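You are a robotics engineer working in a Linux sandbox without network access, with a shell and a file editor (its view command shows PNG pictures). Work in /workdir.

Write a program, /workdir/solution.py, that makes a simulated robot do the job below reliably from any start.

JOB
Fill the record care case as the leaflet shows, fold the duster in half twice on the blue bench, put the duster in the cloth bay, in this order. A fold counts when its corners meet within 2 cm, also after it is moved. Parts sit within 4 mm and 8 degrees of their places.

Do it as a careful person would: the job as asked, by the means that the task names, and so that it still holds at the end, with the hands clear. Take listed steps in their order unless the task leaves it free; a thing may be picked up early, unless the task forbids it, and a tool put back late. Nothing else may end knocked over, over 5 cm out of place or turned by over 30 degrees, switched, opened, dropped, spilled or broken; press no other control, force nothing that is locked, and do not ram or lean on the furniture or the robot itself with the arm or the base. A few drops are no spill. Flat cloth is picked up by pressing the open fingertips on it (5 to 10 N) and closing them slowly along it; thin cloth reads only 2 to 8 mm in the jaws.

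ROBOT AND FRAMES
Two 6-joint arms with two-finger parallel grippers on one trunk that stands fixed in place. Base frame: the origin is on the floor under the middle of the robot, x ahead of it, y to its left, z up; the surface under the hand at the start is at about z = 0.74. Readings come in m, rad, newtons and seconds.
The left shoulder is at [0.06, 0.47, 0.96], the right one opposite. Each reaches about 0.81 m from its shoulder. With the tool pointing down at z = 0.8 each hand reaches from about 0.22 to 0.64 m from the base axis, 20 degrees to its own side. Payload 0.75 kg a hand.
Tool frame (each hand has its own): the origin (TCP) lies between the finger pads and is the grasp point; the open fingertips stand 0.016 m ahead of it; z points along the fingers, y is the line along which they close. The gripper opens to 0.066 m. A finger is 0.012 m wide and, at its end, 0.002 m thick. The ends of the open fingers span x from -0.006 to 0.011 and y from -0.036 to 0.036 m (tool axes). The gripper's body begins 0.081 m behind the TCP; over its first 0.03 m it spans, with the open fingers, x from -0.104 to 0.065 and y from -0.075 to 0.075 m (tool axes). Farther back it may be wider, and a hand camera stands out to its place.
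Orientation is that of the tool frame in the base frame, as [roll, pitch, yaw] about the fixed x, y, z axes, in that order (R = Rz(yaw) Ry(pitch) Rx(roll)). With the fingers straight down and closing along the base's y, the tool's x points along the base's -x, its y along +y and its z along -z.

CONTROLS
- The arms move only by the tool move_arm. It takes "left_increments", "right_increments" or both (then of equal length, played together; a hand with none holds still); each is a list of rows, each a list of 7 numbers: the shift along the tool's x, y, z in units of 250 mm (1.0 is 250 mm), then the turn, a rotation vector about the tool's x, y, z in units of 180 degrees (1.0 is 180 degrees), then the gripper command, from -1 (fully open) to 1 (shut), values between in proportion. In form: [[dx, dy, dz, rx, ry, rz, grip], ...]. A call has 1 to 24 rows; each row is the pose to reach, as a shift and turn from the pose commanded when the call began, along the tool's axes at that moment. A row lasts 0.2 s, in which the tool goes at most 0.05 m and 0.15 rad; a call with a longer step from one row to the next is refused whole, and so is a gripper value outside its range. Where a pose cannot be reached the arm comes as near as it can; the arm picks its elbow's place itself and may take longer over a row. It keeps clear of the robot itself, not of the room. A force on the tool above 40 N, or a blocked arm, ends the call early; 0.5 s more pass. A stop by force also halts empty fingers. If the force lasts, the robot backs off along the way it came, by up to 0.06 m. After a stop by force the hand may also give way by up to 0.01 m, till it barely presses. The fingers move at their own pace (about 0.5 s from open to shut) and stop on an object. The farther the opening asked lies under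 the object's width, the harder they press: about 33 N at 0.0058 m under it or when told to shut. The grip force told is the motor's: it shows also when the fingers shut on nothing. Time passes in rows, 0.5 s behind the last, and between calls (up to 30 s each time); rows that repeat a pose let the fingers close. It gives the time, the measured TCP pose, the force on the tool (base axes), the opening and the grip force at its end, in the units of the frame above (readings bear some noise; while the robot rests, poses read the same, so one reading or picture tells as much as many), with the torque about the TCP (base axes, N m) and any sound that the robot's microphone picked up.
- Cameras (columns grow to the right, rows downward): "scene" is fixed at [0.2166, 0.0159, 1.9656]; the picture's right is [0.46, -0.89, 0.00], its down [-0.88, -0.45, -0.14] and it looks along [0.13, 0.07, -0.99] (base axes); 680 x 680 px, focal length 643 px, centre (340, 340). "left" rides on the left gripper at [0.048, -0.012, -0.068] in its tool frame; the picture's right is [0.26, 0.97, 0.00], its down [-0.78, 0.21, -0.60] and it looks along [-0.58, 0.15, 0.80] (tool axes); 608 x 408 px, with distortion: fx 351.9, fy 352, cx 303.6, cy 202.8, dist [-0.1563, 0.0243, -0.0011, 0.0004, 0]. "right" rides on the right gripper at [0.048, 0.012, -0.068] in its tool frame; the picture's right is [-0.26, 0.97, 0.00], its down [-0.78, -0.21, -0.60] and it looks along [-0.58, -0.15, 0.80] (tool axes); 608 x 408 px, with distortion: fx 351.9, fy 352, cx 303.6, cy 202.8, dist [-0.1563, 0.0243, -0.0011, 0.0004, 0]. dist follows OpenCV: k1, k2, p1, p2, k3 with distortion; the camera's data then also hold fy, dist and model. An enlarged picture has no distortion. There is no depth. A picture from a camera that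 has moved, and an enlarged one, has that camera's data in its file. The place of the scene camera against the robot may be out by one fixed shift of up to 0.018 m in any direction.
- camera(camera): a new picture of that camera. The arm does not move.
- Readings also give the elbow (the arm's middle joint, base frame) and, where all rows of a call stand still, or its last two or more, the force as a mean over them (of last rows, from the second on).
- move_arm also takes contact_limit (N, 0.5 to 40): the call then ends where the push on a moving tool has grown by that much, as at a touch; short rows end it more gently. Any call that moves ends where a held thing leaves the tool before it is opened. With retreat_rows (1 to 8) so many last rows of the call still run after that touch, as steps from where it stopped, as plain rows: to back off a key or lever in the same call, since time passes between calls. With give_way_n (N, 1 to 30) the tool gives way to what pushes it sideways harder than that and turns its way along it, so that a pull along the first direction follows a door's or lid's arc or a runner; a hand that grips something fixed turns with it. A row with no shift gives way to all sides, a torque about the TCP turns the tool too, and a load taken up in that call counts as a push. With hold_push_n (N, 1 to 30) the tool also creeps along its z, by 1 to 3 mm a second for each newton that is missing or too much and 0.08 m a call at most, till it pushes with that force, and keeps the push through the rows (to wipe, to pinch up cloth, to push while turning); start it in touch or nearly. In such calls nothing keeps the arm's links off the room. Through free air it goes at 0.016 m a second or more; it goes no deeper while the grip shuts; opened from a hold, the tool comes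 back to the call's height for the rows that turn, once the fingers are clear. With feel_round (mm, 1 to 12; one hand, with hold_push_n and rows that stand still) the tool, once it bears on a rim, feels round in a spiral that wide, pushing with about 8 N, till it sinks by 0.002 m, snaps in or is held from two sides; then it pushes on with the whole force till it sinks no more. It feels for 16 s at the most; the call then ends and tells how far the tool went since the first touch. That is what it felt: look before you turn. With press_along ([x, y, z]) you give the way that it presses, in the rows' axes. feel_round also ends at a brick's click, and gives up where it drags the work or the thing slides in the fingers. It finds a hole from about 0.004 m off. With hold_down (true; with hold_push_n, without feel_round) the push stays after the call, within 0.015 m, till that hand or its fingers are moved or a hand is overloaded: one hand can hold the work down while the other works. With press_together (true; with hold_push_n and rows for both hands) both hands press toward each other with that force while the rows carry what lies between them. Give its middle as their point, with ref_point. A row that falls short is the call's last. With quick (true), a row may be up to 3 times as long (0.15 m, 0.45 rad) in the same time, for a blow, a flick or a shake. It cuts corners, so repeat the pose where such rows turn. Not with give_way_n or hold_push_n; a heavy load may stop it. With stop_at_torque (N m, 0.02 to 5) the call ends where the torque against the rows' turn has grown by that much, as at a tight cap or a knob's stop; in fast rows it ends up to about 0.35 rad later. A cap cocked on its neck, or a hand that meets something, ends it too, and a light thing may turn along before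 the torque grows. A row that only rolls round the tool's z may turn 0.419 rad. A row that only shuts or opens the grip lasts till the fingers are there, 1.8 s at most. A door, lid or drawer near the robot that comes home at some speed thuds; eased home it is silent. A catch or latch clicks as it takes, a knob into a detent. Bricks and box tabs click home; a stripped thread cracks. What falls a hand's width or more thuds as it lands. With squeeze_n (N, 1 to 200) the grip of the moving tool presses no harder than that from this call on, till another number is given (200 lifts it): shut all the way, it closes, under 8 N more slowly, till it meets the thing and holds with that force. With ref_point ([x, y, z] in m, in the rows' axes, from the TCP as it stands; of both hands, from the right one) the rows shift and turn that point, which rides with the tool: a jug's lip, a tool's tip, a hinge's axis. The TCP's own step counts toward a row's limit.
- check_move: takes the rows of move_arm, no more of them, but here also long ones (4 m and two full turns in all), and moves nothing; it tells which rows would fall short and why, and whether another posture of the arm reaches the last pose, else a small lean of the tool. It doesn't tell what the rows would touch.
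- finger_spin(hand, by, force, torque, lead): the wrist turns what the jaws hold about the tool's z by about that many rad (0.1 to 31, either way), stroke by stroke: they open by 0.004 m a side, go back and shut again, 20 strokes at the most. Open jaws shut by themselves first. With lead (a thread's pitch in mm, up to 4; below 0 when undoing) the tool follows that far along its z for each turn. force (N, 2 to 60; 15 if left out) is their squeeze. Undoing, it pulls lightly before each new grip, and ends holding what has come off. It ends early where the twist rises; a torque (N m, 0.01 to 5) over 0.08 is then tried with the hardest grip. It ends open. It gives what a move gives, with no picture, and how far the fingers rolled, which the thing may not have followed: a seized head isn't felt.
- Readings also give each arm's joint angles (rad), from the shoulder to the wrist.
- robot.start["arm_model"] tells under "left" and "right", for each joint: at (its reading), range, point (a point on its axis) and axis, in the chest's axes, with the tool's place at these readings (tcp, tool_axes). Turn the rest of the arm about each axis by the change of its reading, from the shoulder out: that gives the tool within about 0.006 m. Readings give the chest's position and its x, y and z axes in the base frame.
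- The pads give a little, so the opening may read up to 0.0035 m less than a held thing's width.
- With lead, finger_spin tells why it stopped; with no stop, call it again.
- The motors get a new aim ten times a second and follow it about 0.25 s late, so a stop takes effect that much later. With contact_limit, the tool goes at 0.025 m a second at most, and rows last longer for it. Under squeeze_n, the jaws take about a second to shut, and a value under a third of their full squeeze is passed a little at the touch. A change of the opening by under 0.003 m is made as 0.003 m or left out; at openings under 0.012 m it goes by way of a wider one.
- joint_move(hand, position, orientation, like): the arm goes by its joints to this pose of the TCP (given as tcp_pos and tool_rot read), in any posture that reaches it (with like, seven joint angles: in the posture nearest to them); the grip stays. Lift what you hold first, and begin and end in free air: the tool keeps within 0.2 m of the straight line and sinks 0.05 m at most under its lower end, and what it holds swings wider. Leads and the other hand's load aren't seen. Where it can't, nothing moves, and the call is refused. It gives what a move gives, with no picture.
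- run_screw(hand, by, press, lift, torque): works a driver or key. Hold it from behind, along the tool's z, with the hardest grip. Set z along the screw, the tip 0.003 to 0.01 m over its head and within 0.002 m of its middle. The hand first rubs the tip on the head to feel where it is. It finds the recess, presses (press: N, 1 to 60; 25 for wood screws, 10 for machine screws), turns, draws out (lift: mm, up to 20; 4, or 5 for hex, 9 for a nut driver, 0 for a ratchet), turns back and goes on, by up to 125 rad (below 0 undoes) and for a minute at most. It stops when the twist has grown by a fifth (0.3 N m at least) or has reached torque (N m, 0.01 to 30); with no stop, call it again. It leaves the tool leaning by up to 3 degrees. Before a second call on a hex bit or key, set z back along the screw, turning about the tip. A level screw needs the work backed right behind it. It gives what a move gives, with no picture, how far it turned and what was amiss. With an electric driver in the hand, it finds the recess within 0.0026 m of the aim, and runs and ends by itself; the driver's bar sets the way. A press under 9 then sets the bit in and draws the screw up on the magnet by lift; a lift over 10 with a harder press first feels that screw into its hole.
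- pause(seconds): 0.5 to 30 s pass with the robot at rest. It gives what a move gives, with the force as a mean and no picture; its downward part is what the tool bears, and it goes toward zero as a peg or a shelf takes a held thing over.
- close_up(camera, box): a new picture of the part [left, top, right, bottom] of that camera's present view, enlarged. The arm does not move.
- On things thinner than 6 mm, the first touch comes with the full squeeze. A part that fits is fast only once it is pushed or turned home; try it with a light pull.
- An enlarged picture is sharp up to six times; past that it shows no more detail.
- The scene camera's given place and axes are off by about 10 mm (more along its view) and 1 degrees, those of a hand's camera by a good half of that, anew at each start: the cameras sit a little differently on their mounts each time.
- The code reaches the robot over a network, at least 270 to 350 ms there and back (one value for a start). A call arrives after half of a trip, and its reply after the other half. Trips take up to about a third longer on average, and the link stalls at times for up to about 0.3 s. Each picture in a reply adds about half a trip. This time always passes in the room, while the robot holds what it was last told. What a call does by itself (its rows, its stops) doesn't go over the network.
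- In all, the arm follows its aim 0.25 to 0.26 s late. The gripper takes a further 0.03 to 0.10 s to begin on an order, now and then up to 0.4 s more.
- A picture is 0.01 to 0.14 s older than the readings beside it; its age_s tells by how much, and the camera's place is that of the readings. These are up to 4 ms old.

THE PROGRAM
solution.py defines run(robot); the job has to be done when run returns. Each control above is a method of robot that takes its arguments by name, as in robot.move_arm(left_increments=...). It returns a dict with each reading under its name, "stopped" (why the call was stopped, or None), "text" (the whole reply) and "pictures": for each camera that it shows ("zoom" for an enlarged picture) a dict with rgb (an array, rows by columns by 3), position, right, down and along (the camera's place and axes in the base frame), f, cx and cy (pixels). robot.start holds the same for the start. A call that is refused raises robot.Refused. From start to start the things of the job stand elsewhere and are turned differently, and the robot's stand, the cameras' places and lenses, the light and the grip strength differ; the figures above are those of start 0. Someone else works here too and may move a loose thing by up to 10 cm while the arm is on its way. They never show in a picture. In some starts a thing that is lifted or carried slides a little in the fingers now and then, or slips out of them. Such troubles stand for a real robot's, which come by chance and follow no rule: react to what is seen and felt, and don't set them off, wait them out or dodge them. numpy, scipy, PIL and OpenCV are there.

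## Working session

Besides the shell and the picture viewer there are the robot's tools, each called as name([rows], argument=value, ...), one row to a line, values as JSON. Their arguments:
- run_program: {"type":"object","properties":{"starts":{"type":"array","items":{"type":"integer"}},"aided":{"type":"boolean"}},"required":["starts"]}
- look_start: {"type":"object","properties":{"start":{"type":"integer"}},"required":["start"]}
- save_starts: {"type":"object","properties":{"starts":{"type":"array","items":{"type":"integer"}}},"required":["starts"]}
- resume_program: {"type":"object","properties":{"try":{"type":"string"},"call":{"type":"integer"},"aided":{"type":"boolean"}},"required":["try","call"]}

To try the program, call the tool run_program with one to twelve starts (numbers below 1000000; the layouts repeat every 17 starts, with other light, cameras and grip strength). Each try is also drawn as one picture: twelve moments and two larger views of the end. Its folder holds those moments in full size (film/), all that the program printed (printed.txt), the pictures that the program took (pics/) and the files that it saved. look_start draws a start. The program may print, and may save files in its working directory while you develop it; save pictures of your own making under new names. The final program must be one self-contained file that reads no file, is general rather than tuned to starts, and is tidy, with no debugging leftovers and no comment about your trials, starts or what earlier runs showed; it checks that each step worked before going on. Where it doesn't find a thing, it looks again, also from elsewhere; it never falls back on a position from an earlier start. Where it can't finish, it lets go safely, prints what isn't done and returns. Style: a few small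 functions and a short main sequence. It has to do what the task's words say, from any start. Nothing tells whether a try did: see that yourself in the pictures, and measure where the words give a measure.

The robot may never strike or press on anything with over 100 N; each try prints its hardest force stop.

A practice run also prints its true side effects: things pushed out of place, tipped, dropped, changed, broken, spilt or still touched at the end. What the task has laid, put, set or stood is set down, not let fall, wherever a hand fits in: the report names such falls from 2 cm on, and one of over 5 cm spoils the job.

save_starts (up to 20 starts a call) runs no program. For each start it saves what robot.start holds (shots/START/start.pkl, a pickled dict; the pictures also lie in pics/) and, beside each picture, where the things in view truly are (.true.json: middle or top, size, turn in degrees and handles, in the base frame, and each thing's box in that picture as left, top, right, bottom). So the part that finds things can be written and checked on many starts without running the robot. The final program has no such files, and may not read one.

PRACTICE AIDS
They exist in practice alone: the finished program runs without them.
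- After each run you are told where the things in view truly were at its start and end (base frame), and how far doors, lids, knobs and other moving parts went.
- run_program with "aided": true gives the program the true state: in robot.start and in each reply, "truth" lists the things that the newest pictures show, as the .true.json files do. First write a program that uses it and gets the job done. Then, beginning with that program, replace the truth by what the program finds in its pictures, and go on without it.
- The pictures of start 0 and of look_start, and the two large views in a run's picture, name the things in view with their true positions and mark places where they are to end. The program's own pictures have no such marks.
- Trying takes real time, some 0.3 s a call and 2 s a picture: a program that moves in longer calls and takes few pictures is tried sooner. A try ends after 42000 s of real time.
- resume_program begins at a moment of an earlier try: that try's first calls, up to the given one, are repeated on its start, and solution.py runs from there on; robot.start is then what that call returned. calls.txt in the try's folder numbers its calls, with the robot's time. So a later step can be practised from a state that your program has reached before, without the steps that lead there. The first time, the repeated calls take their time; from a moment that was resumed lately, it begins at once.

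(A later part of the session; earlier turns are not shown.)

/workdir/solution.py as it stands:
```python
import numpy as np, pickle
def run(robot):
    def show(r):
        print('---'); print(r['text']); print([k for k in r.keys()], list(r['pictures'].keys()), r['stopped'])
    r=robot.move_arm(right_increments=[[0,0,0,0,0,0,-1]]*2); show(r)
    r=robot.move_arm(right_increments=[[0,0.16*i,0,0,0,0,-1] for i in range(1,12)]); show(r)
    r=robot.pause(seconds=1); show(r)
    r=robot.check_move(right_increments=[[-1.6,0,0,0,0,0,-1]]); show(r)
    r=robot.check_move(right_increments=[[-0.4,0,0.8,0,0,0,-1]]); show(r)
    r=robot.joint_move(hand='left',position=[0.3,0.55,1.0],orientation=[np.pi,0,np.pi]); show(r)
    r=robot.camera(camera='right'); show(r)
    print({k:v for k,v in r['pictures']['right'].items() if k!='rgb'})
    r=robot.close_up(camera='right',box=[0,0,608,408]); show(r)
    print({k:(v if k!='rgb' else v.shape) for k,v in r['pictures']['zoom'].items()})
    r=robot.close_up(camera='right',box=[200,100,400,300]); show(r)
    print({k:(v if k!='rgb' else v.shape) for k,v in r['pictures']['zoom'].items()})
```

```bash
cd /workdir; cat > lib0.py <<'EOF'
import numpy as np, pickle, cv2, time
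from scipy.spatial.transform import Rotation as Rot
LOG=[]
def proj(p,X):
    d=np.array(X)-p['position']; z=d@p['along']
    return np.array([p['cx']+p['f']*(d@p['right'])/z,p['cy']+p['f']*(d@p['down'])/z])
def Rz(a): return Rot.from_rotvec([0,0,a]).as_matrix()
def Ry(a): return Rot.from_rotvec([0,a,0]).as_matrix()
def Rx(a): return Rot.from_rotvec([a,0,0]).as_matrix()
DOWN=np.diag([-1.,1,-1])
def tool(yaw=0,tilt=0): return Rz(yaw)@Ry(-tilt)@DOWN
class Arm:
    def __init__(s,robot,side):
        s.robot,s.side=robot,side; s.take(robot.start); s.cp,s.cR=s.p.copy(),s.R.copy(); s.grip=-1
    def take(s,r):
        s.r=r; k=s.side+'_'
        s.p=np.array(r[k+'tcp_pos']); s.R=Rot.from_euler('xyz',r[k+'tool_rot']).as_matrix()
        s.q=np.array(r[k+'joint angles']); s.f=np.array(r.get(k+'mean force',r[k+'force'])); s.open=r[k+'opening']
        return r
    def jump(s,p,R):
        r=s.robot.joint_move(hand=s.side,position=list(map(float,p)),orientation=Rot.from_matrix(R).as_euler('xyz').tolist())
        s.cp,s.cR=np.array(p,float),R.copy(); return s.take(r)
    def rows(s,poses,**kw):
        rows=[[*(s.cR.T@(p-s.cp)/0.25),*(Rot.from_matrix(s.cR.T@R).as_rotvec()/np.pi),g] for p,R,g in poses]
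        r=s.robot.move_arm(**{s.side+'_increments':np.array(rows).tolist()},**kw)
        s.take(r); s.cp,s.cR,s.grip=np.array(poses[-1][0],float),poses[-1][1],poses[-1][2]
        if r['stopped']: print('STOP',r['stopped']); s.cp,s.cR=s.p.copy(),s.R.copy()
        return r
    def go(s,p,R=None,grip=None,step=0.04,hold=0,**kw):
        p=np.array(p,float); R=s.cR if R is None else R; grip=s.grip if grip is None else grip
        w=Rot.from_matrix(s.cR.T@R).as_rotvec()
        n=int(max(1,np.ceil(np.linalg.norm(p-s.cp)/step),np.ceil(np.linalg.norm(w)/0.13)))
        poses=[(s.cp+(p-s.cp)*i/n,s.cR@Rot.from_rotvec(w*i/n).as_matrix(),grip) for i in range(1,n+1)]
        poses+=[poses[-1]]*hold
        for i in range(0,len(poses),24):
            r=s.rows(poses[i:i+24],**kw)
            if r['stopped']: break
        return r
    def look(s,tag=''):
        r=s.robot.camera(camera=s.side); pic=r['pictures'][s.side]
        LOG.append(dict(tag=tag,side=s.side,pic=pic,p=s.p,R=s.R,q=s.q,f=s.f,cp=s.cp,cR=s.cR,open=s.open,r={k:v for k,v in s.r.items() if k!='pictures'},truth=r.get('truth')))
        return pic
def zoom(robot,X,half,tag=''):
    p=robot.start['pictures']['scene']
    c=proj(p,X); h=half*p['f']/np.linalg.norm(np.array(X)-p['position'])
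    c=np.clip(c,h,680-h)
    r=robot.close_up(camera='scene',box=[int(c[0]-h),int(c[1]-h),int(c[0]+h),int(c[1]+h)])
    LOG.append(dict(tag=tag,side='scene',pic=r['pictures']['zoom'],truth=r.get('truth')))
    return r['pictures']['zoom']
def dump(robot):
    pickle.dump(dict(log=LOG,start=robot.start),open('log.pkl','wb'))
def truth(r,name):
    return [t for t in r['truth'] if t['name']==name][0]
EOF
cat > e1.py <<'EOF'
def run(robot):
    L,R=Arm(robot,'left'),Arm(robot,'right')
    c=np.array(truth(robot.start,'cloth bay')['top'])+[0,-0.084,0.009]
    L.jump([0.25,0.72,1.02],tool(0.6)); R.jump([0.25,-0.72,1.02],tool(-0.6))
    zoom(robot,c,0.26,'case'); zoom(robot,c+[0,-0.09,0],0.15,'foam')
    zoom(robot,c+[0.2,0,0],0.27,'parts'); zoom(robot,c+[0.2,-0.1,0],0.13,'parts1'); zoom(robot,c+[0.2,0.1,0],0.13,'parts2'); zoom(robot,c+[0.07,0.42,0],0.26,'cloth')
    rng=np.random.default_rng(1)
    f=c+[0,-0.09,0]
    R.jump(f+[-0.03,0,0.2],tool(0))
    for i in range(24):
        yaw=rng.uniform(-0.5,1.2); tilt=rng.uniform(-0.3,0.6); h=rng.uniform(0.06,0.2)
        Rt=tool(yaw,tilt); view=Rt@np.array([-0.58,-0.15,0.8]); view[2]=min(view[2],-0.6)
        p=f+view/view[2]*h*0.8+rng.uniform(-0.03,0.03,3)*[1,1,0]; p[2]=f[2]+h; p[0]=max(p[0],0.29)
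        R.go(p,Rt,hold=2,grip=-1 if i%4 else rng.uniform(-1,1)); R.look('cal')
        print(i,np.round((R.p-R.cp)*1000,1),np.round(np.degrees(Rot.from_matrix(R.R@R.cR.T).as_rotvec()),2),R.f,R.q)
    dump(robot)
EOF
cat lib0.py e1.py > solution.py
```

```text
(no output)
```

run_program(starts=[0,3,7], aided=true)

```text
start 0: the program ran to its end; ended at 78 s after 57 calls; force stops 0; side effects: none; picture: runs/005_start0/film.png
truly, at the start (base frame, m): wash bottle middle [0.678, -0.133, 0.788], turned -106.0 degrees; stylus fluid bottle middle [0.601, -0.178, 0.771], turned -86.0 degrees; stylus brush middle [0.559, -0.227, 0.761], turned -109.0 degrees; record weight middle [0.553, -0.098, 0.762], turned -86.0 degrees; single adapter middle [0.544, -0.159, 0.754], turned -90.0 degrees; bubble level middle [0.65, -0.189, 0.753], turned -57.0 degrees; record brush middle [0.554, 0.023, 0.755], turned -112.0 degrees; spare stylus pod middle [0.63, -0.328, 0.756], turned -48.0 degrees; duster middle [0.47, 0.271, 0.742], its own corners [[0.301, 0.39, 0.741], [0.341, 0.115, 0.741], [0.637, 0.146, 0.741], [0.594, 0.438, 0.741]], 98% lying open; blue bench top [0.625, 0.1, 0.74], turned -90.0 degrees; cloth bay top [0.4, -0.071, 0.746], turned -90.0 degrees; record care case middle [0.4, -0.155, 0.755], turned -90.0 degrees
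truly, at the end (base frame, m): wash bottle middle [0.678, -0.133, 0.788], turned -106.0 degrees; stylus fluid bottle middle [0.601, -0.178, 0.771], turned -86.0 degrees; stylus brush middle [0.559, -0.227, 0.761], turned -109.0 degrees; record weight middle [0.553, -0.098, 0.762], turned -86.0 degrees; single adapter middle [0.544, -0.159, 0.754], turned -90.0 degrees; bubble level middle [0.65, -0.189, 0.753], turned -57.0 degrees; record brush middle [0.554, 0.023, 0.755], turned -112.0 degrees; spare stylus pod middle [0.63, -0.328, 0.756], turned -48.0 degrees; duster middle [0.47, 0.271, 0.742], its own corners [[0.301, 0.39, 0.741], [0.341, 0.115, 0.741], [0.637, 0.146, 0.741], [0.594, 0.438, 0.741]], 98% lying open; blue bench top [0.625, 0.1, 0.74], turned -90.0 degrees; cloth bay top [0.4, -0.071, 0.746], turned -90.0 degrees; record care case middle [0.4, -0.155, 0.755], turned -90.0 degrees
46  0.41 -0.07] [-7.07 -4.92  1.42] [ 0.705  0.269  0.     2.135 -0.173  0.586  0.646]
2 [-2.9  0.1 -9.7] [-0.85  1.27  0.17] [ 4.94  4.34 -4.15] [ 0.616  0.096  0.     2.138 -0.005  0.962 -0.223]
3 [-2.5 -3.5 -3.6] [-0.27  0.49  0.08] [-3.96 -7.9   0.75] [ 1.063  0.159  0.     2.183 -0.522  0.705  1.499]
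4 [-1.9  0.2 -7.8] [-0.85  1.09 -0.13] [ 6.19  6.17 -4.72] [ 0.709  0.063  0.     2.297  0.01   0.621 -0.031]
5 [-2.  -1.2 -4.2] [-0.49  0.84  0.22] [ 6.1   4.59 -0.07] [ 0.515 -0.361  0.     2.574  0.037  0.548 -0.077]
6 [-2.5 -2.1 -4.9] [-0.37  0.56  0.03] [-7.99 -6.22 -1.1 ] [0.611 0.361 0.    1.646 0.08  1.379 0.304]
7 [-2.9 -0.  -7. ] [-1.    1.29 -0.01] [ 8.3   4.32 -1.3 ] [ 0.41  -0.054  0.     2.29   0.098  0.798 -0.581]
8 [ 1.  -0.2  0.7] [-0.1   0.09  0.16] [2.44 0.09 4.56] [ 0.487 -0.03   0.     2.505  0.26   0.278 -0.415]
9 [-1.3  0.  -2.8] [-0.11  0.92 -0.19] [ 7.59  1.95 -1.99] [ 0.061 -0.321  0.     2.656  0.684  0.618 -1.428]
10 [-5.8 -4.8 -2.7] [-0.43  0.92 -0.16] [-5.82 -4.73  1.77] [ 0.602 -0.173  0.     2.632  0.215  0.258 -0.316]
11 [-4.2 -1.6 -3.9] [-0.09  0.7  -0.14] [-8.33 -4.68 -0.45] [ 0.555  0.286  0.     1.829 -0.093  1.178 -0.541]
12 [-1.9 -4.3 -5.8] [-0.78  0.58 -0.03] [ -4.14 -10.52  -2.08] [ 1.152  0.316  0.     1.588 -0.316  1.281  1.707]
13 [-0.3  0.  -9.8] [-1.03  0.87 -0.27] [ 7.29  7.14 -1.66] [ 0.712  0.049  0.     1.997 -0.016  1.229 -0.086]
14 [-0.4 -1.8 -7.8] [-1.04  1.02  0.01] [6.88 6.1  0.4 ] [0.777 0.047 0.    2.061 0.01  1.073 0.632]
15 [-6.4 -3.7 -5.2] [-0.56  0.95  0.31] [-6.9  -5.12  1.59] [ 0.693  0.295  0.     2.03  -0.072  0.778  0.791]
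16 [ 0.9 -1.7 -8.5] [-0.99  1.06 -0.07] [ 7.06  5.39 -1.4 ] [ 0.703 -0.122  0.     2.169 -0.01   1.033  0.098]
17 [-1.1 -3.1 -2.8] [-0.22  0.3  -0.14] [-1.35 -5.83  1.93] [ 1.131  0.127  0.     2.358 -0.944  0.726  2.046]
18 [-3.8 -2.1 -2.5] [-0.44  0.55 -0.07] [-6.94 -3.35  0.15] [ 0.522  0.024  0.     2.464  0.248  0.36  -0.494]
19 [ -2.7  -5.3 -11.4] [-1.26  1.24 -0.16] [ 0.78 -0.3  -6.63] [ 0.792 -0.171  0.     2.262 -0.145  0.89   0.6  ]
20 [-4.7 -2.5 -5.4] [-0.44  0.51  0.11] [-7.99 -4.8   0.25] [0.6   0.37  0.    1.866 0.099 1.101 0.417]
21 [ 0.1  0.3 -5. ] [-0.14  0.56  0.06] [ 8.58  1.37 -1.07] [-0.003 -0.321  0.     2.447  0.461  0.913 -1.421]
22 [-4.3 -3.6 -3.3] [-0.49  0.66 -0.21] [-6.76 -4.72  1.31] [ 0.552  0.173  0.     2.246  0.03   0.59  -0.141]
23 [-0.9 -2.3 -7. ] [-1.07  1.1  -0.18] [ 6.44  6.32 -2.56] [ 0.81  -0.03   0.     2.459 -0.45   0.407  0.836]

start 3: the program ran to its end; ended at 81 s after 57 calls; force stops 0; side effects: none; picture: runs/005_start3/film.png
truly, at the start (base frame, m): wash bottle middle [0.613, -0.144, 0.788], turned -91.0 degrees; stylus fluid bottle middle [0.612, -0.245, 0.771], turned -79.0 degrees; stylus brush middle [0.549, -0.333, 0.761], turned -105.0 degrees; record weight middle [0.571, -0.071, 0.762], turned -89.0 degrees; single adapter middle [0.557, -0.194, 0.754], turned -79.0 degrees; bubble level middle [0.56, -0.271, 0.753], turned -114.0 degrees; record brush middle [0.599, 0.037, 0.755], turned -92.0 degrees; spare stylus pod middle [0.618, -0.326, 0.756], turned -89.0 degrees; duster middle [0.47, 0.271, 0.742], its own corners [[0.301, 0.39, 0.741], [0.341, 0.115, 0.741], [0.637, 0.146, 0.741], [0.594, 0.438, 0.741]], 98% lying open; blue bench top [0.625, 0.1, 0.74], turned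 -90.0 degrees; cloth bay top [0.4, -0.071, 0.746], turned -90.0 degrees; record care case middle [0.4, -0.155, 0.755], turned -90.0 degrees
truly, at the end (base frame, m): wash bottle middle [0.613, -0.144, 0.788], turned -91.0 degrees; stylus fluid bottle middle [0.612, -0.245, 0.771], turned -79.0 degrees; stylus brush middle [0.549, -0.333, 0.761], turned -105.0 degrees; record weight middle [0.571, -0.071, 0.762], turned -89.0 degrees; single adapter middle [0.557, -0.194, 0.754], turned -79.0 degrees; bubble level middle [0.56, -0.271, 0.753], turned -114.0 degrees; record brush middle [0.599, 0.037, 0.755], turned -92.0 degrees; spare stylus pod middle [0.618, -0.326, 0.756], turned -89.0 degrees; duster middle [0.47, 0.271, 0.742], its own corners [[0.301, 0.39, 0.741], [0.341, 0.115, 0.741], [0.637, 0.146, 0.741], [0.594, 0.438, 0.741]], 98% lying open; blue bench top [0.625, 0.1, 0.74], turned -90.0 degrees; cloth bay top [0.4, -0.071, 0.746], turned -90.0 degrees; record care case middle [0.4, -0.155, 0.755], turned -90.0 degrees
75] [ 0.7    0.271  0.     2.133 -0.169  0.588  0.637]
2 [-1.9 -0.9 -8.8] [-0.76  1.11  0.06] [ 6.29  5.22 -3.62] [ 0.614  0.094  0.     2.138 -0.009  0.962 -0.222]
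3 [-1.9 -6.  -3.5] [-0.43  0.62 -0.09] [-4.32 -9.    0.27] [ 1.058  0.157  0.     2.187 -0.522  0.709  1.497]
4 [-1.8 -0.4 -9. ] [-0.9   0.97 -0.26] [ 5.76  5.84 -5.08] [ 0.709  0.065  0.     2.3    0.005  0.614 -0.024]
5 [-1.1  2.2 -5.9] [-0.89  1.06  0.13] [ 7.31  5.   -0.26] [ 0.534 -0.344  0.     2.566  0.016  0.545 -0.042]
6 [-4.  -2.3 -5.8] [-0.34  0.45  0.26] [-8.93 -6.6  -1.29] [0.613 0.356 0.    1.656 0.079 1.372 0.302]
7 [-1.9 -0.4 -7.8] [-0.75  1.45  0.38] [ 8.85  4.16 -1.48] [ 0.403 -0.049  0.     2.288  0.108  0.798 -0.6  ]
8 [0.5 0.7 0.5] [-0.12  0.3   0.04] [ 2.67 -0.15  4.74] [ 0.49  -0.028  0.     2.501  0.251  0.281 -0.4  ]
9 [-1.4  1.1 -2.2] [-0.25  0.83 -0.04] [ 9.36  1.24 -2.28] [ 0.066 -0.325  0.     2.656  0.679  0.618 -1.419]
10 [-5.3 -2.  -3.5] [-0.7   0.84  0.23] [-6.64 -4.84  1.6 ] [ 0.613 -0.164  0.     2.627  0.195  0.255 -0.295]
11 [-3.6 -3.  -4.8] [-0.24  0.64 -0.41] [-8.85 -5.9  -0.35] [ 0.552  0.288  0.     1.831 -0.094  1.175 -0.539]
12 [-0.8 -4.1 -6.6] [-0.66  0.59  0.06] [ -4.99 -11.2   -2.34] [ 1.15   0.316  0.     1.592 -0.316  1.274  1.702]
13 [ 0.1  0.6 -8.7] [-1.08  0.91  0.07] [ 7.16  6.48 -0.91] [ 0.714  0.051  0.     1.99  -0.016  1.236 -0.089]
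14 [-0.8 -1.6 -9.2] [-1.19  1.23  0.25] [ 7.79  7.02 -0.4 ] [0.777 0.051 0.    2.061 0.012 1.072 0.627]
15 [-6.9 -2.7 -3.5] [-0.68  0.9   0.53] [-7.69 -6.09  1.62] [ 0.696  0.291  0.     2.03  -0.073  0.784  0.792]
16 [ 0.2 -0.3 -7.3] [-0.9   1.13 -0.23] [ 7.62  6.58 -0.66] [ 0.709 -0.124  0.     2.168 -0.01   1.035  0.103]
17 [-1.  -2.8 -2.6] [-0.    0.15  0.02] [-1.22 -4.27  2.2 ] [ 1.131  0.126  0.     2.361 -0.949  0.723  2.053]
18 [-4.5 -0.7 -3.1] [-0.16  0.42  0.2 ] [-7.14 -3.54  0.6 ] [ 0.527  0.026  0.     2.466  0.257  0.353 -0.501]
19 [ -4.   -4.7 -10.6] [-1.51  1.29 -0.04] [ 0.24 -0.75 -7.18] [ 0.799 -0.173  0.     2.258 -0.147  0.897  0.604]
20 [-4.5 -3.5 -3.1] [-0.55  0.5  -0.16] [-8.95 -5.53  0.03] [0.597 0.363 0.    1.864 0.099 1.108 0.422]
21 [-0.7  0.5 -4.2] [-0.18  0.75 -0.16] [ 9.58  1.03 -0.92] [-2.000e-03 -3.250e-01  0.000e+00  2.445e+00  4.570e-01  9.180e-01
 -1.412e+00]
22 [-5.9 -4.  -5.2] [-0.53  0.63  0.3 ] [-7.18 -4.88  2.08] [ 0.553  0.175  0.     2.251  0.03   0.581 -0.147]
23 [ 0.6 -2.4 -8.5] [-1.27  1.02  0.02] [ 6.94  6.74 -2.87] [ 0.806 -0.021  0.     2.456 -0.456  0.403  0.834]

start 7: the program ran to its end; ended at 79 s after 57 calls; force stops 0; side effects: none; picture: runs/005_start7/film.png
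truly, at the start (base frame, m): wash bottle middle [0.683, -0.301, 0.788], turned -70.0 degrees; stylus fluid bottle middle [0.623, -0.301, 0.771], turned -59.0 degrees; stylus brush middle [0.65, -0.492, 0.761], turned -99.0 degrees; record weight middle [0.635, -0.212, 0.762], turned -78.0 degrees; single adapter middle [0.541, -0.311, 0.754], turned -95.0 degrees; bubble level middle [0.613, -0.451, 0.753], turned -89.0 degrees; record brush middle [0.543, -0.22, 0.755], turned -88.0 degrees; spare stylus pod middle [0.684, -0.413, 0.756], turned -61.0 degrees; duster middle [0.47, 0.071, 0.742], its own corners [[0.301, 0.19, 0.741], [0.341, -0.085, 0.741], [0.637, -0.054, 0.741], [0.594, 0.238, 0.741]], 98% lying open; blue bench top [0.625, -0.1, 0.74], turned -90.0 degrees; cloth bay top [0.4, -0.271, 0.746], turned -90.0 degrees; record care case middle [0.4, -0.355, 0.755], turned -90.0 degrees
truly, at the end (base frame, m): wash bottle middle [0.683, -0.301, 0.788], turned -70.0 degrees; stylus fluid bottle middle [0.623, -0.301, 0.771], turned -59.0 degrees; stylus brush middle [0.65, -0.492, 0.761], turned -99.0 degrees; record weight middle [0.635, -0.212, 0.762], turned -78.0 degrees; single adapter middle [0.541, -0.311, 0.754], turned -95.0 degrees; bubble level middle [0.613, -0.451, 0.753], turned -89.0 degrees; record brush middle [0.543, -0.22, 0.755], turned -88.0 degrees; spare stylus pod middle [0.684, -0.413, 0.756], turned -61.0 degrees; duster middle [0.47, 0.071, 0.742], its own corners [[0.301, 0.19, 0.741], [0.341, -0.085, 0.741], [0.637, -0.054, 0.741], [0.594, 0.238, 0.741]], 98% lying open; blue bench top [0.625, -0.1, 0.74], turned -90.0 degrees; cloth bay top [0.4, -0.271, 0.746], turned -90.0 degrees; record care case middle [0.4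, -0.355, 0.755], turned -90.0 degrees
  -0.178]
2 [ -7.1   1.1 -10.4] [ 0.12  2.01 -0.27] [-0.13  0.18 -7.54] [-0.054 -0.077  0.     2.36  -0.028  0.911 -0.873]
3 [-1.  -1.6 -3. ] [-0.52  0.85  0.1 ] [ 7.25  2.88 -1.68] [ 0.483 -0.25   0.     2.681 -0.454  0.442  0.92 ]
4 [-5.   0.4 -2.8] [-0.03  0.59 -0.08] [-8.07  1.08 -0.14] [-0.066 -0.164  0.     2.548  0.22   0.648 -0.965]
5 [-3.9  4.3 -8.8] [0.64 1.54 0.08] [ 2.64 -0.65 -6.23] [-0.564 -0.326  0.     2.566  0.496  0.817 -1.449]
6 [-3.   0.2 -3.8] [0.05 0.56 0.05] [-8.94 -1.56 -0.92] [ 0.138  0.14   0.     1.972 -0.033  1.281 -0.131]
7 [-1.3  0.3 -6.5] [0.24 1.42 0.13] [ 9.54 -2.88 -2.15] [-0.344 -0.066  0.     2.306  0.188  0.89  -1.391]
8 [ 0.1 -0.1 -0. ] [-0.12 -0.07  0.34] [ 1.43 -0.87  4.82] [-0.405 -0.056  0.     2.541  0.705  0.565 -1.658]
9 [-2.9  3.2 -2.9] [ 0.46  0.45 -0.04] [-5.2   5.77 -0.22] [-0.822 -0.061  0.     2.402  0.574  1.005 -2.147]
10 [-3.3  0.9 -3.7] [0.42 1.13 0.44] [ 7.13 -4.95 -3.54] [-0.482 -0.197  0.     2.665  0.723  0.66  -1.787]
11 [-4.8 -0.  -2.9] [ 0.02  0.52 -0.18] [-8.98 -0.48 -0.14] [ 0.033  0.115  0.     2.077 -0.171  1.04  -1.011]
12 [-2.4 -4.  -5.6] [-0.76  0.63  0.26] [-2.59 -3.99 -4.42] [ 0.838 -0.209  0.     2.253 -0.339  1.054  1.45 ]
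13 [-3.  -0.1 -2.3] [0.03 0.49 0.08] [-7.82 -0.11 -2.22] [ 0.075 -0.232  0.     2.281 -0.079  1.185 -0.7  ]
14 [-0.8 -0.9 -4.5] [0.03 1.28 0.27] [ 9.24  0.68 -0.33] [ 1.220e-01 -2.480e-01  0.000e+00  2.377e+00  2.000e-03  1.051e+00
 -2.100e-02]
15 [-7.1 -2.2 -3.1] [0.09 1.03 0.36] [-7.83 -0.22  1.68] [ 0.112  0.086  0.     2.347 -0.017  0.649  0.171]
16 [-3.3 -0.1 -7. ] [0.06 1.17 0.06] [ 4.4   0.5  -4.76] [-0.07  -0.367  0.     2.396  0.063  1.066 -0.71 ]
17 [0.8 1.2 0.9] [ 0.26 -0.07  0.05] [ 1.7  -0.51  2.56] [ 0.438 -0.312  0.     2.859 -1.319  0.333  1.827]
18 [-29.1  48.8   7.2] [  2.96 -10.72 -39.9 ] [-6.9 -0.4 -0.6] [ 0.119 -0.29   0.     2.848 -0.527  0.08   0.527]
19 [-16.7  59.8   1.2] [  2.34 -10.3  -40.16] [ 1.93 -0.56 -7.03] [ 0.562 -0.555  0.     2.569 -0.391  0.894  1.206]
20 [-6.1 15.3 18.5] [  3.38 -10.84 -40.22] [-8.4   0.17 -0.84] [ 5.90e-02 -2.00e-03  0.00e+00  2.30e+00  1.36e-01  8.19e-01  5.34e-01]
21 [-102.7   85.1   -8.2] [  3.64 -11.03 -40.26] [ 4.09 -6.16  1.3 ] [-1.108 -0.867  0.     2.831  0.63   1.157 -1.827]
22 [-27.7  28.3  11. ] [  3.1  -10.66 -40.2 ] [-7.42 -0.63  2.14] [ 0.075 -0.147  0.     2.648 -0.141  0.305  0.232]
23 [-2.  54.8  7.1] [  3.01 -10.63 -40.18] [ 8.53  4.09 -3.63] [ 0.592 -0.283  0.     2.756 -1.072  0.499  1.868]
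```

```bash
cd /workdir; ls runs; ls runs/005*; cat runs/005*/printed.txt
```

```text
002_start1
003_start11
004_start0
005_start0
005_start3
005_start7
runs/005_start0:
calls.txt
film
film.png
log.pkl
pics
printed.txt
solution.py

runs/005_start3:
calls.txt
film
film.png
log.pkl
pics
printed.txt
solution.py

runs/005_start7:
calls.txt
film
film.png
log.pkl
pics
printed.txt
solution.py
0 [ 1.3 -0.2  0.9] [-0.04 -0.11 -0.42] [1.15 0.76 2.01] [ 0.735  0.035  0.     2.534 -1.323  0.201  1.637]
1 [-4.7 -2.3 -3.6] [-0.46  0.41 -0.07] [-7.07 -4.92  1.42] [ 0.705  0.269  0.     2.135 -0.173  0.586  0.646]
2 [-2.9  0.1 -9.7] [-0.85  1.27  0.17] [ 4.94  4.34 -4.15] [ 0.616  0.096  0.     2.138 -0.005  0.962 -0.223]
3 [-2.5 -3.5 -3.6] [-0.27  0.49  0.08] [-3.96 -7.9   0.75] [ 1.063  0.159  0.     2.183 -0.522  0.705  1.499]
4 [-1.9  0.2 -7.8] [-0.85  1.09 -0.13] [ 6.19  6.17 -4.72] [ 0.709  0.063  0.     2.297  0.01   0.621 -0.031]
5 [-2.  -1.2 -4.2] [-0.49  0.84  0.22] [ 6.1   4.59 -0.07] [ 0.515 -0.361  0.     2.574  0.037  0.548 -0.077]
6 [-2.5 -2.1 -4.9] [-0.37  0.56  0.03] [-7.99 -6.22 -1.1 ] [0.611 0.361 0.    1.646 0.08  1.379 0.304]
7 [-2.9 -0.  -7. ] [-1.    1.29 -0.01] [ 8.3   4.32 -1.3 ] [ 0.41  -0.054  0.     2.29   0.098  0.798 -0.581]
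8 [ 1.  -0.2  0.7] [-0.1   0.09  0.16] [2.44 0.09 4.56] [ 0.487 -0.03   0.     2.505  0.26   0.278 -0.415]
9 [-1.3  0.  -2.8] [-0.11  0.92 -0.19] [ 7.59  1.95 -1.99] [ 0.061 -0.321  0.     2.656  0.684  0.618 -1.428]
10 [-5.8 -4.8 -2.7] [-0.43  0.92 -0.16] [-5.82 -4.73  1.77] [ 0.602 -0.173  0.     2.632  0.215  0.258 -0.316]
11 [-4.2 -1.6 -3.9] [-0.09  0.7  -0.14] [-8.33 -4.68 -0.45] [ 0.555  0.286  0.     1.829 -0.093  1.178 -0.541]
12 [-1.9 -4.3 -5.8] [-0.78  0.58 -0.03] [ -4.14 -10.52  -2.08] [ 1.152  0.316  0.     1.588 -0.316  1.281  1.707]
13 [-0.3  0.  -9.8] [-1.03  0.87 -0.27] [ 7.29  7.14 -1.66] [ 0.712  0.049  0.     1.997 -0.016  1.229 -0.086]
14 [-0.4 -1.8 -7.8] [-1.04  1.02  0.01] [6.88 6.1  0.4 ] [0.777 0.047 0.    2.061 0.01  1.073 0.632]
15 [-6.4 -3.7 -5.2] [-0.56  0.95  0.31] [-6.9  -5.12  1.59] [ 0.693  0.295  0.     2.03  -0.072  0.778  0.791]
16 [ 0.9 -1.7 -8.5] [-0.99  1.06 -0.07] [ 7.06  5.39 -1.4 ] [ 0.703 -0.122  0.     2.169 -0.01   1.033  0.098]
17 [-1.1 -3.1 -2.8] [-0.22  0.3  -0.14] [-1.35 -5.83  1.93] [ 1.131  0.127  0.     2.358 -0.944  0.726  2.046]
18 [-3.8 -2.1 -2.5] [-0.44  0.55 -0.07] [-6.94 -3.35  0.15] [ 0.522  0.024  0.     2.464  0.248  0.36  -0.494]
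19 [ -2.7  -5.3 -11.4] [-1.26  1.24 -0.16] [ 0.78 -0.3  -6.63] [ 0.792 -0.171  0.     2.262 -0.145  0.89   0.6  ]
20 [-4.7 -2.5 -5.4] [-0.44  0.51  0.11] [-7.99 -4.8   0.25] [0.6   0.37  0.    1.866 0.099 1.101 0.417]
21 [ 0.1  0.3 -5. ] [-0.14  0.56  0.06] [ 8.58  1.37 -1.07] [-0.003 -0.321  0.     2.447  0.461  0.913 -1.421]
22 [-4.3 -3.6 -3.3] [-0.49  0.66 -0.21] [-6.76 -4.72  1.31] [ 0.552  0.173  0.     2.246  0.03   0.59  -0.141]
23 [-0.9 -2.3 -7. ] [-1.07  1.1  -0.18] [ 6.44  6.32 -2.56] [ 0.81  -0.03   0.     2.459 -0.45   0.407  0.836]
0 [0.9 0.  0.5] [ 0.02  0.03 -0.3 ] [1.22 1.34 1.81] [ 0.733  0.037  0.     2.534 -1.325  0.197  1.635]
1 [-4.2 -3.8 -4.4] [-0.57  0.68  0.03] [-7.39 -5.64  1.75] [ 0.7    0.271  0.     2.133 -0.169  0.588  0.637]
2 [-1.9 -0.9 -8.8] [-0.76  1.11  0.06] [ 6.29  5.22 -3.62] [ 0.614  0.094  0.     2.138 -0.009  0.962 -0.222]
3 [-1.9 -6.  -3.5] [-0.43  0.62 -0.09] [-4.32 -9.    0.27] [ 1.058  0.157  0.     2.187 -0.522  0.709  1.497]
4 [-1.8 -0.4 -9. ] [-0.9   0.97 -0.26] [ 5.76  5.84 -5.08] [ 0.709  0.065  0.     2.3    0.005  0.614 -0.024]
5 [-1.1  2.2 -5.9] [-0.89  1.06  0.13] [ 7.31  5.   -0.26] [ 0.534 -0.344  0.     2.566  0.016  0.545 -0.042]
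6 [-4.  -2.3 -5.8] [-0.34  0.45  0.26] [-8.93 -6.6  -1.29] [0.613 0.356 0.    1.656 0.079 1.372 0.302]
7 [-1.9 -0.4 -7.8] [-0.75  1.45  0.38] [ 8.85  4.16 -1.48] [ 0.403 -0.049  0.     2.288  0.108  0.798 -0.6  ]
8 [0.5 0.7 0.5] [-0.12  0.3   0.04] [ 2.67 -0.15  4.74] [ 0.49  -0.028  0.     2.501  0.251  0.281 -0.4  ]
9 [-1.4  1.1 -2.2] [-0.25  0.83 -0.04] [ 9.36  1.24 -2.28] [ 0.066 -0.325  0.     2.656  0.679  0.618 -1.419]
10 [-5.3 -2.  -3.5] [-0.7   0.84  0.23] [-6.64 -4.84  1.6 ] [ 0.613 -0.164  0.     2.627  0.195  0.255 -0.295]
11 [-3.6 -3.  -4.8] [-0.24  0.64 -0.41] [-8.85 -5.9  -0.35] [ 0.552  0.288  0.     1.831 -0.094  1.175 -0.539]
12 [-0.8 -4.1 -6.6] [-0.66  0.59  0.06] [ -4.99 -11.2   -2.34] [ 1.15   0.316  0.     1.592 -0.316  1.274  1.702]
13 [ 0.1  0.6 -8.7] [-1.08  0.91  0.07] [ 7.16  6.48 -0.91] [ 0.714  0.051  0.     1.99  -0.016  1.236 -0.089]
14 [-0.8 -1.6 -9.2] [-1.19  1.23  0.25] [ 7.79  7.02 -0.4 ] [0.777 0.051 0.    2.061 0.012 1.072 0.627]
15 [-6.9 -2.7 -3.5] [-0.68  0.9   0.53] [-7.69 -6.09  1.62] [ 0.696  0.291  0.     2.03  -0.073  0.784  0.792]
16 [ 0.2 -0.3 -7.3] [-0.9   1.13 -0.23] [ 7.62  6.58 -0.66] [ 0.709 -0.124  0.     2.168 -0.01   1.035  0.103]
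17 [-1.  -2.8 -2.6] [-0.    0.15  0.02] [-1.22 -4.27  2.2 ] [ 1.131  0.126  0.     2.361 -0.949  0.723  2.053]
18 [-4.5 -0.7 -3.1] [-0.16  0.42  0.2 ] [-7.14 -3.54  0.6 ] [ 0.527  0.026  0.     2.466  0.257  0.353 -0.501]
19 [ -4.   -4.7 -10.6] [-1.51  1.29 -0.04] [ 0.24 -0.75 -7.18] [ 0.799 -0.173  0.     2.258 -0.147  0.897  0.604]
20 [-4.5 -3.5 -3.1] [-0.55  0.5  -0.16] [-8.95 -5.53  0.03] [0.597 0.363 0.    1.864 0.099 1.108 0.422]
21 [-0.7  0.5 -4.2] [-0.18  0.75 -0.16] [ 9.58  1.03 -0.92] [-2.000e-03 -3.250e-01  0.000e+00  2.445e+00  4.570e-01  9.180e-01
 -1.412e+00]
22 [-5.9 -4.  -5.2] [-0.53  0.63  0.3 ] [-7.18 -4.88  2.08] [ 0.553  0.175  0.     2.251  0.03   0.581 -0.147]
23 [ 0.6 -2.4 -8.5] [-1.27  1.02  0.02] [ 6.94  6.74 -2.87] [ 0.806 -0.021  0.     2.456 -0.456  0.403  0.834]
0 [1.7 1.8 2.3] [ 0.13 -0.11  0.25] [ 1.37 -0.28  2.86] [-0.248 -0.112  0.     2.717  1.365  0.323 -1.901]
1 [-5.3 -0.8 -2. ] [ 0.22  0.49 -0.06] [-8.12 -0.82  1.59] [ 0.072  0.072  0.     2.436  0.065  0.45  -0.178]
2 [ -7.1   1.1 -10.4] [ 0.12  2.01 -0.27] [-0.13  0.18 -7.54] [-0.054 -0.077  0.     2.36  -0.028  0.911 -0.873]
3 [-1.  -1.6 -3. ] [-0.52  0.85  0.1 ] [ 7.25  2.88 -1.68] [ 0.483 -0.25   0.     2.681 -0.454  0.442  0.92 ]
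4 [-5.   0.4 -2.8] [-0.03  0.59 -0.08] [-8.07  1.08 -0.14] [-0.066 -0.164  0.     2.548  0.22   0.648 -0.965]
5 [-3.9  4.3 -8.8] [0.64 1.54 0.08] [ 2.64 -0.65 -6.23] [-0.564 -0.326  0.     2.566  0.496  0.817 -1.449]
6 [-3.   0.2 -3.8] [0.05 0.56 0.05] [-8.94 -1.56 -0.92] [ 0.138  0.14   0.     1.972 -0.033  1.281 -0.131]
7 [-1.3  0.3 -6.5] [0.24 1.42 0.13] [ 9.54 -2.88 -2.15] [-0.344 -0.066  0.     2.306  0.188  0.89  -1.391]
8 [ 0.1 -0.1 -0. ] [-0.12 -0.07  0.34] [ 1.43 -0.87  4.82] [-0.405 -0.056  0.     2.541  0.705  0.565 -1.658]
9 [-2.9  3.2 -2.9] [ 0.46  0.45 -0.04] [-5.2   5.77 -0.22] [-0.822 -0.061  0.     2.402  0.574  1.005 -2.147]
10 [-3.3  0.9 -3.7] [0.42 1.13 0.44] [ 7.13 -4.95 -3.54] [-0.482 -0.197  0.     2.665  0.723  0.66  -1.787]
11 [-4.8 -0.  -2.9] [ 0.02  0.52 -0.18] [-8.98 -0.48 -0.14] [ 0.033  0.115  0.     2.077 -0.171  1.04  -1.011]
12 [-2.4 -4.  -5.6] [-0.76  0.63  0.26] [-2.59 -3.99 -4.42] [ 0.838 -0.209  0.     2.253 -0.339  1.054  1.45 ]
13 [-3.  -0.1 -2.3] [0.03 0.49 0.08] [-7.82 -0.11 -2.22] [ 0.075 -0.232  0.     2.281 -0.079  1.185 -0.7  ]
14 [-0.8 -0.9 -4.5] [0.03 1.28 0.27] [ 9.24  0.68 -0.33] [ 1.220e-01 -2.480e-01  0.000e+00  2.377e+00  2.000e-03  1.051e+00
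 -2.100e-02]
15 [-7.1 -2.2 -3.1] [0.09 1.03 0.36] [-7.83 -0.22  1.68] [ 0.112  0.086  0.     2.347 -0.017  0.649  0.171]
16 [-3.3 -0.1 -7. ] [0.06 1.17 0.06] [ 4.4   0.5  -4.76] [-0.07  -0.367  0.     2.396  0.063  1.066 -0.71 ]
17 [0.8 1.2 0.9] [ 0.26 -0.07  0.05] [ 1.7  -0.51  2.56] [ 0.438 -0.312  0.     2.859 -1.319  0.333  1.827]
18 [-29.1  48.8   7.2] [  2.96 -10.72 -39.9 ] [-6.9 -0.4 -0.6] [ 0.119 -0.29   0.     2.848 -0.527  0.08   0.527]
19 [-16.7  59.8   1.2] [  2.34 -10.3  -40.16] [ 1.93 -0.56 -7.03] [ 0.562 -0.555  0.     2.569 -0.391  0.894  1.206]
20 [-6.1 15.3 18.5] [  3.38 -10.84 -40.22] [-8.4   0.17 -0.84] [ 5.90e-02 -2.00e-03  0.00e+00  2.30e+00  1.36e-01  8.19e-01  5.34e-01]
21 [-102.7   85.1   -8.2] [  3.64 -11.03 -40.26] [ 4.09 -6.16  1.3 ] [-1.108 -0.867  0.     2.831  0.63   1.157 -1.827]
22 [-27.7  28.3  11. ] [  3.1  -10.66 -40.2 ] [-7.42 -0.63  2.14] [ 0.075 -0.147  0.     2.648 -0.141  0.305  0.232]
23 [-2.  54.8  7.1] [  3.01 -10.63 -40.18] [ 8.53  4.09 -3.63] [ 0.592 -0.283  0.     2.756 -1.072  0.499  1.868]
```

```bash
cd /workdir; cat > mont.py <<'EOF'
import pickle,sys,numpy as np,cv2
def load(d): return pickle.load(open(f'{d}/log.pkl','rb'))
def mont(ims,cols,out,scale=1,labels=None):
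    h=max(i.shape[0] for i in ims); w=max(i.shape[1] for i in ims)
    rows=-(-len(ims)//cols); M=np.zeros((rows*h,cols*w,3),np.uint8)
    for k,i in enumerate(ims):
        i=np.ascontiguousarray(i.copy())
        if i.ndim==2: i=np.dstack([i]*3)
        cv2.putText(i,str(labels[k] if labels else k),(5,22),0,0.7,(255,0,255),2)
        M[k//cols*h:k//cols*h+i.shape[0],k%cols*w:k%cols*w+i.shape[1]]=i
    if scale!=1: M=cv2.resize(M,None,fx=scale,fy=scale,interpolation=cv2.INTER_AREA if scale<1 else cv2.INTER_CUBIC)
    cv2.imwrite(out,M[...,::-1])
EOF
python3 -c "
from mont import *
L=load('runs/005_start3')['log']
mont([l['pic']['rgb'] for l in L[:6]],3,'v/a.png')
mont([l['pic']['rgb'] for l in L[6:15]],3,'v/b.png')
print(load('runs/005_start7')['log'][24]['r']['text'])
"
```

```text
clock: 64.5
left_tcp_pos: [0.2504, 0.7185, 1.0125]
left_tool_rot: [-3.131, -0.024, -2.559]
left_force: [2.8, -0.7, -1.2]
left_moment: [0.15, 0.1, -0.19]
left_opening: 0.066
left_gripper_force: 0.1
left_joint angles: [-0.918, -0.12, 0.0, 1.868, 0.002, 1.421, -0.335]
left_elbow: [0.0739, 0.488, 1.2648]
right_tcp_pos: [0.2937, -0.4501, 0.8402]
right_tool_rot: [-3.103, 0.515, -3.027]
right_force: [-6.9, -0.4, -0.6]
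right_moment: [0.07, -0.16, 0.04]
right_opening: 0.0656
right_gripper_force: 0.1
right_joint angles: [0.119, -0.29, 0.0, 2.848, -0.527, 0.08, 0.527]
right_elbow: [0.0309, -0.4731, 1.2648]
right hand out of reach, approached as far as the arm can: row 3 (row 3: the arm can't take that pose from this posture; short by 0.008 m and 0.105 rad)
right joints allow a turn about the tool's z of: [2.443, -2.443]
chest position: [0.0002, -0.0001, 0.9601]
chest axes: [[1.0, 0.0, 0.0], [0.0, 1.0, 0.0], [0.0, 0.0, 1.0]]
```

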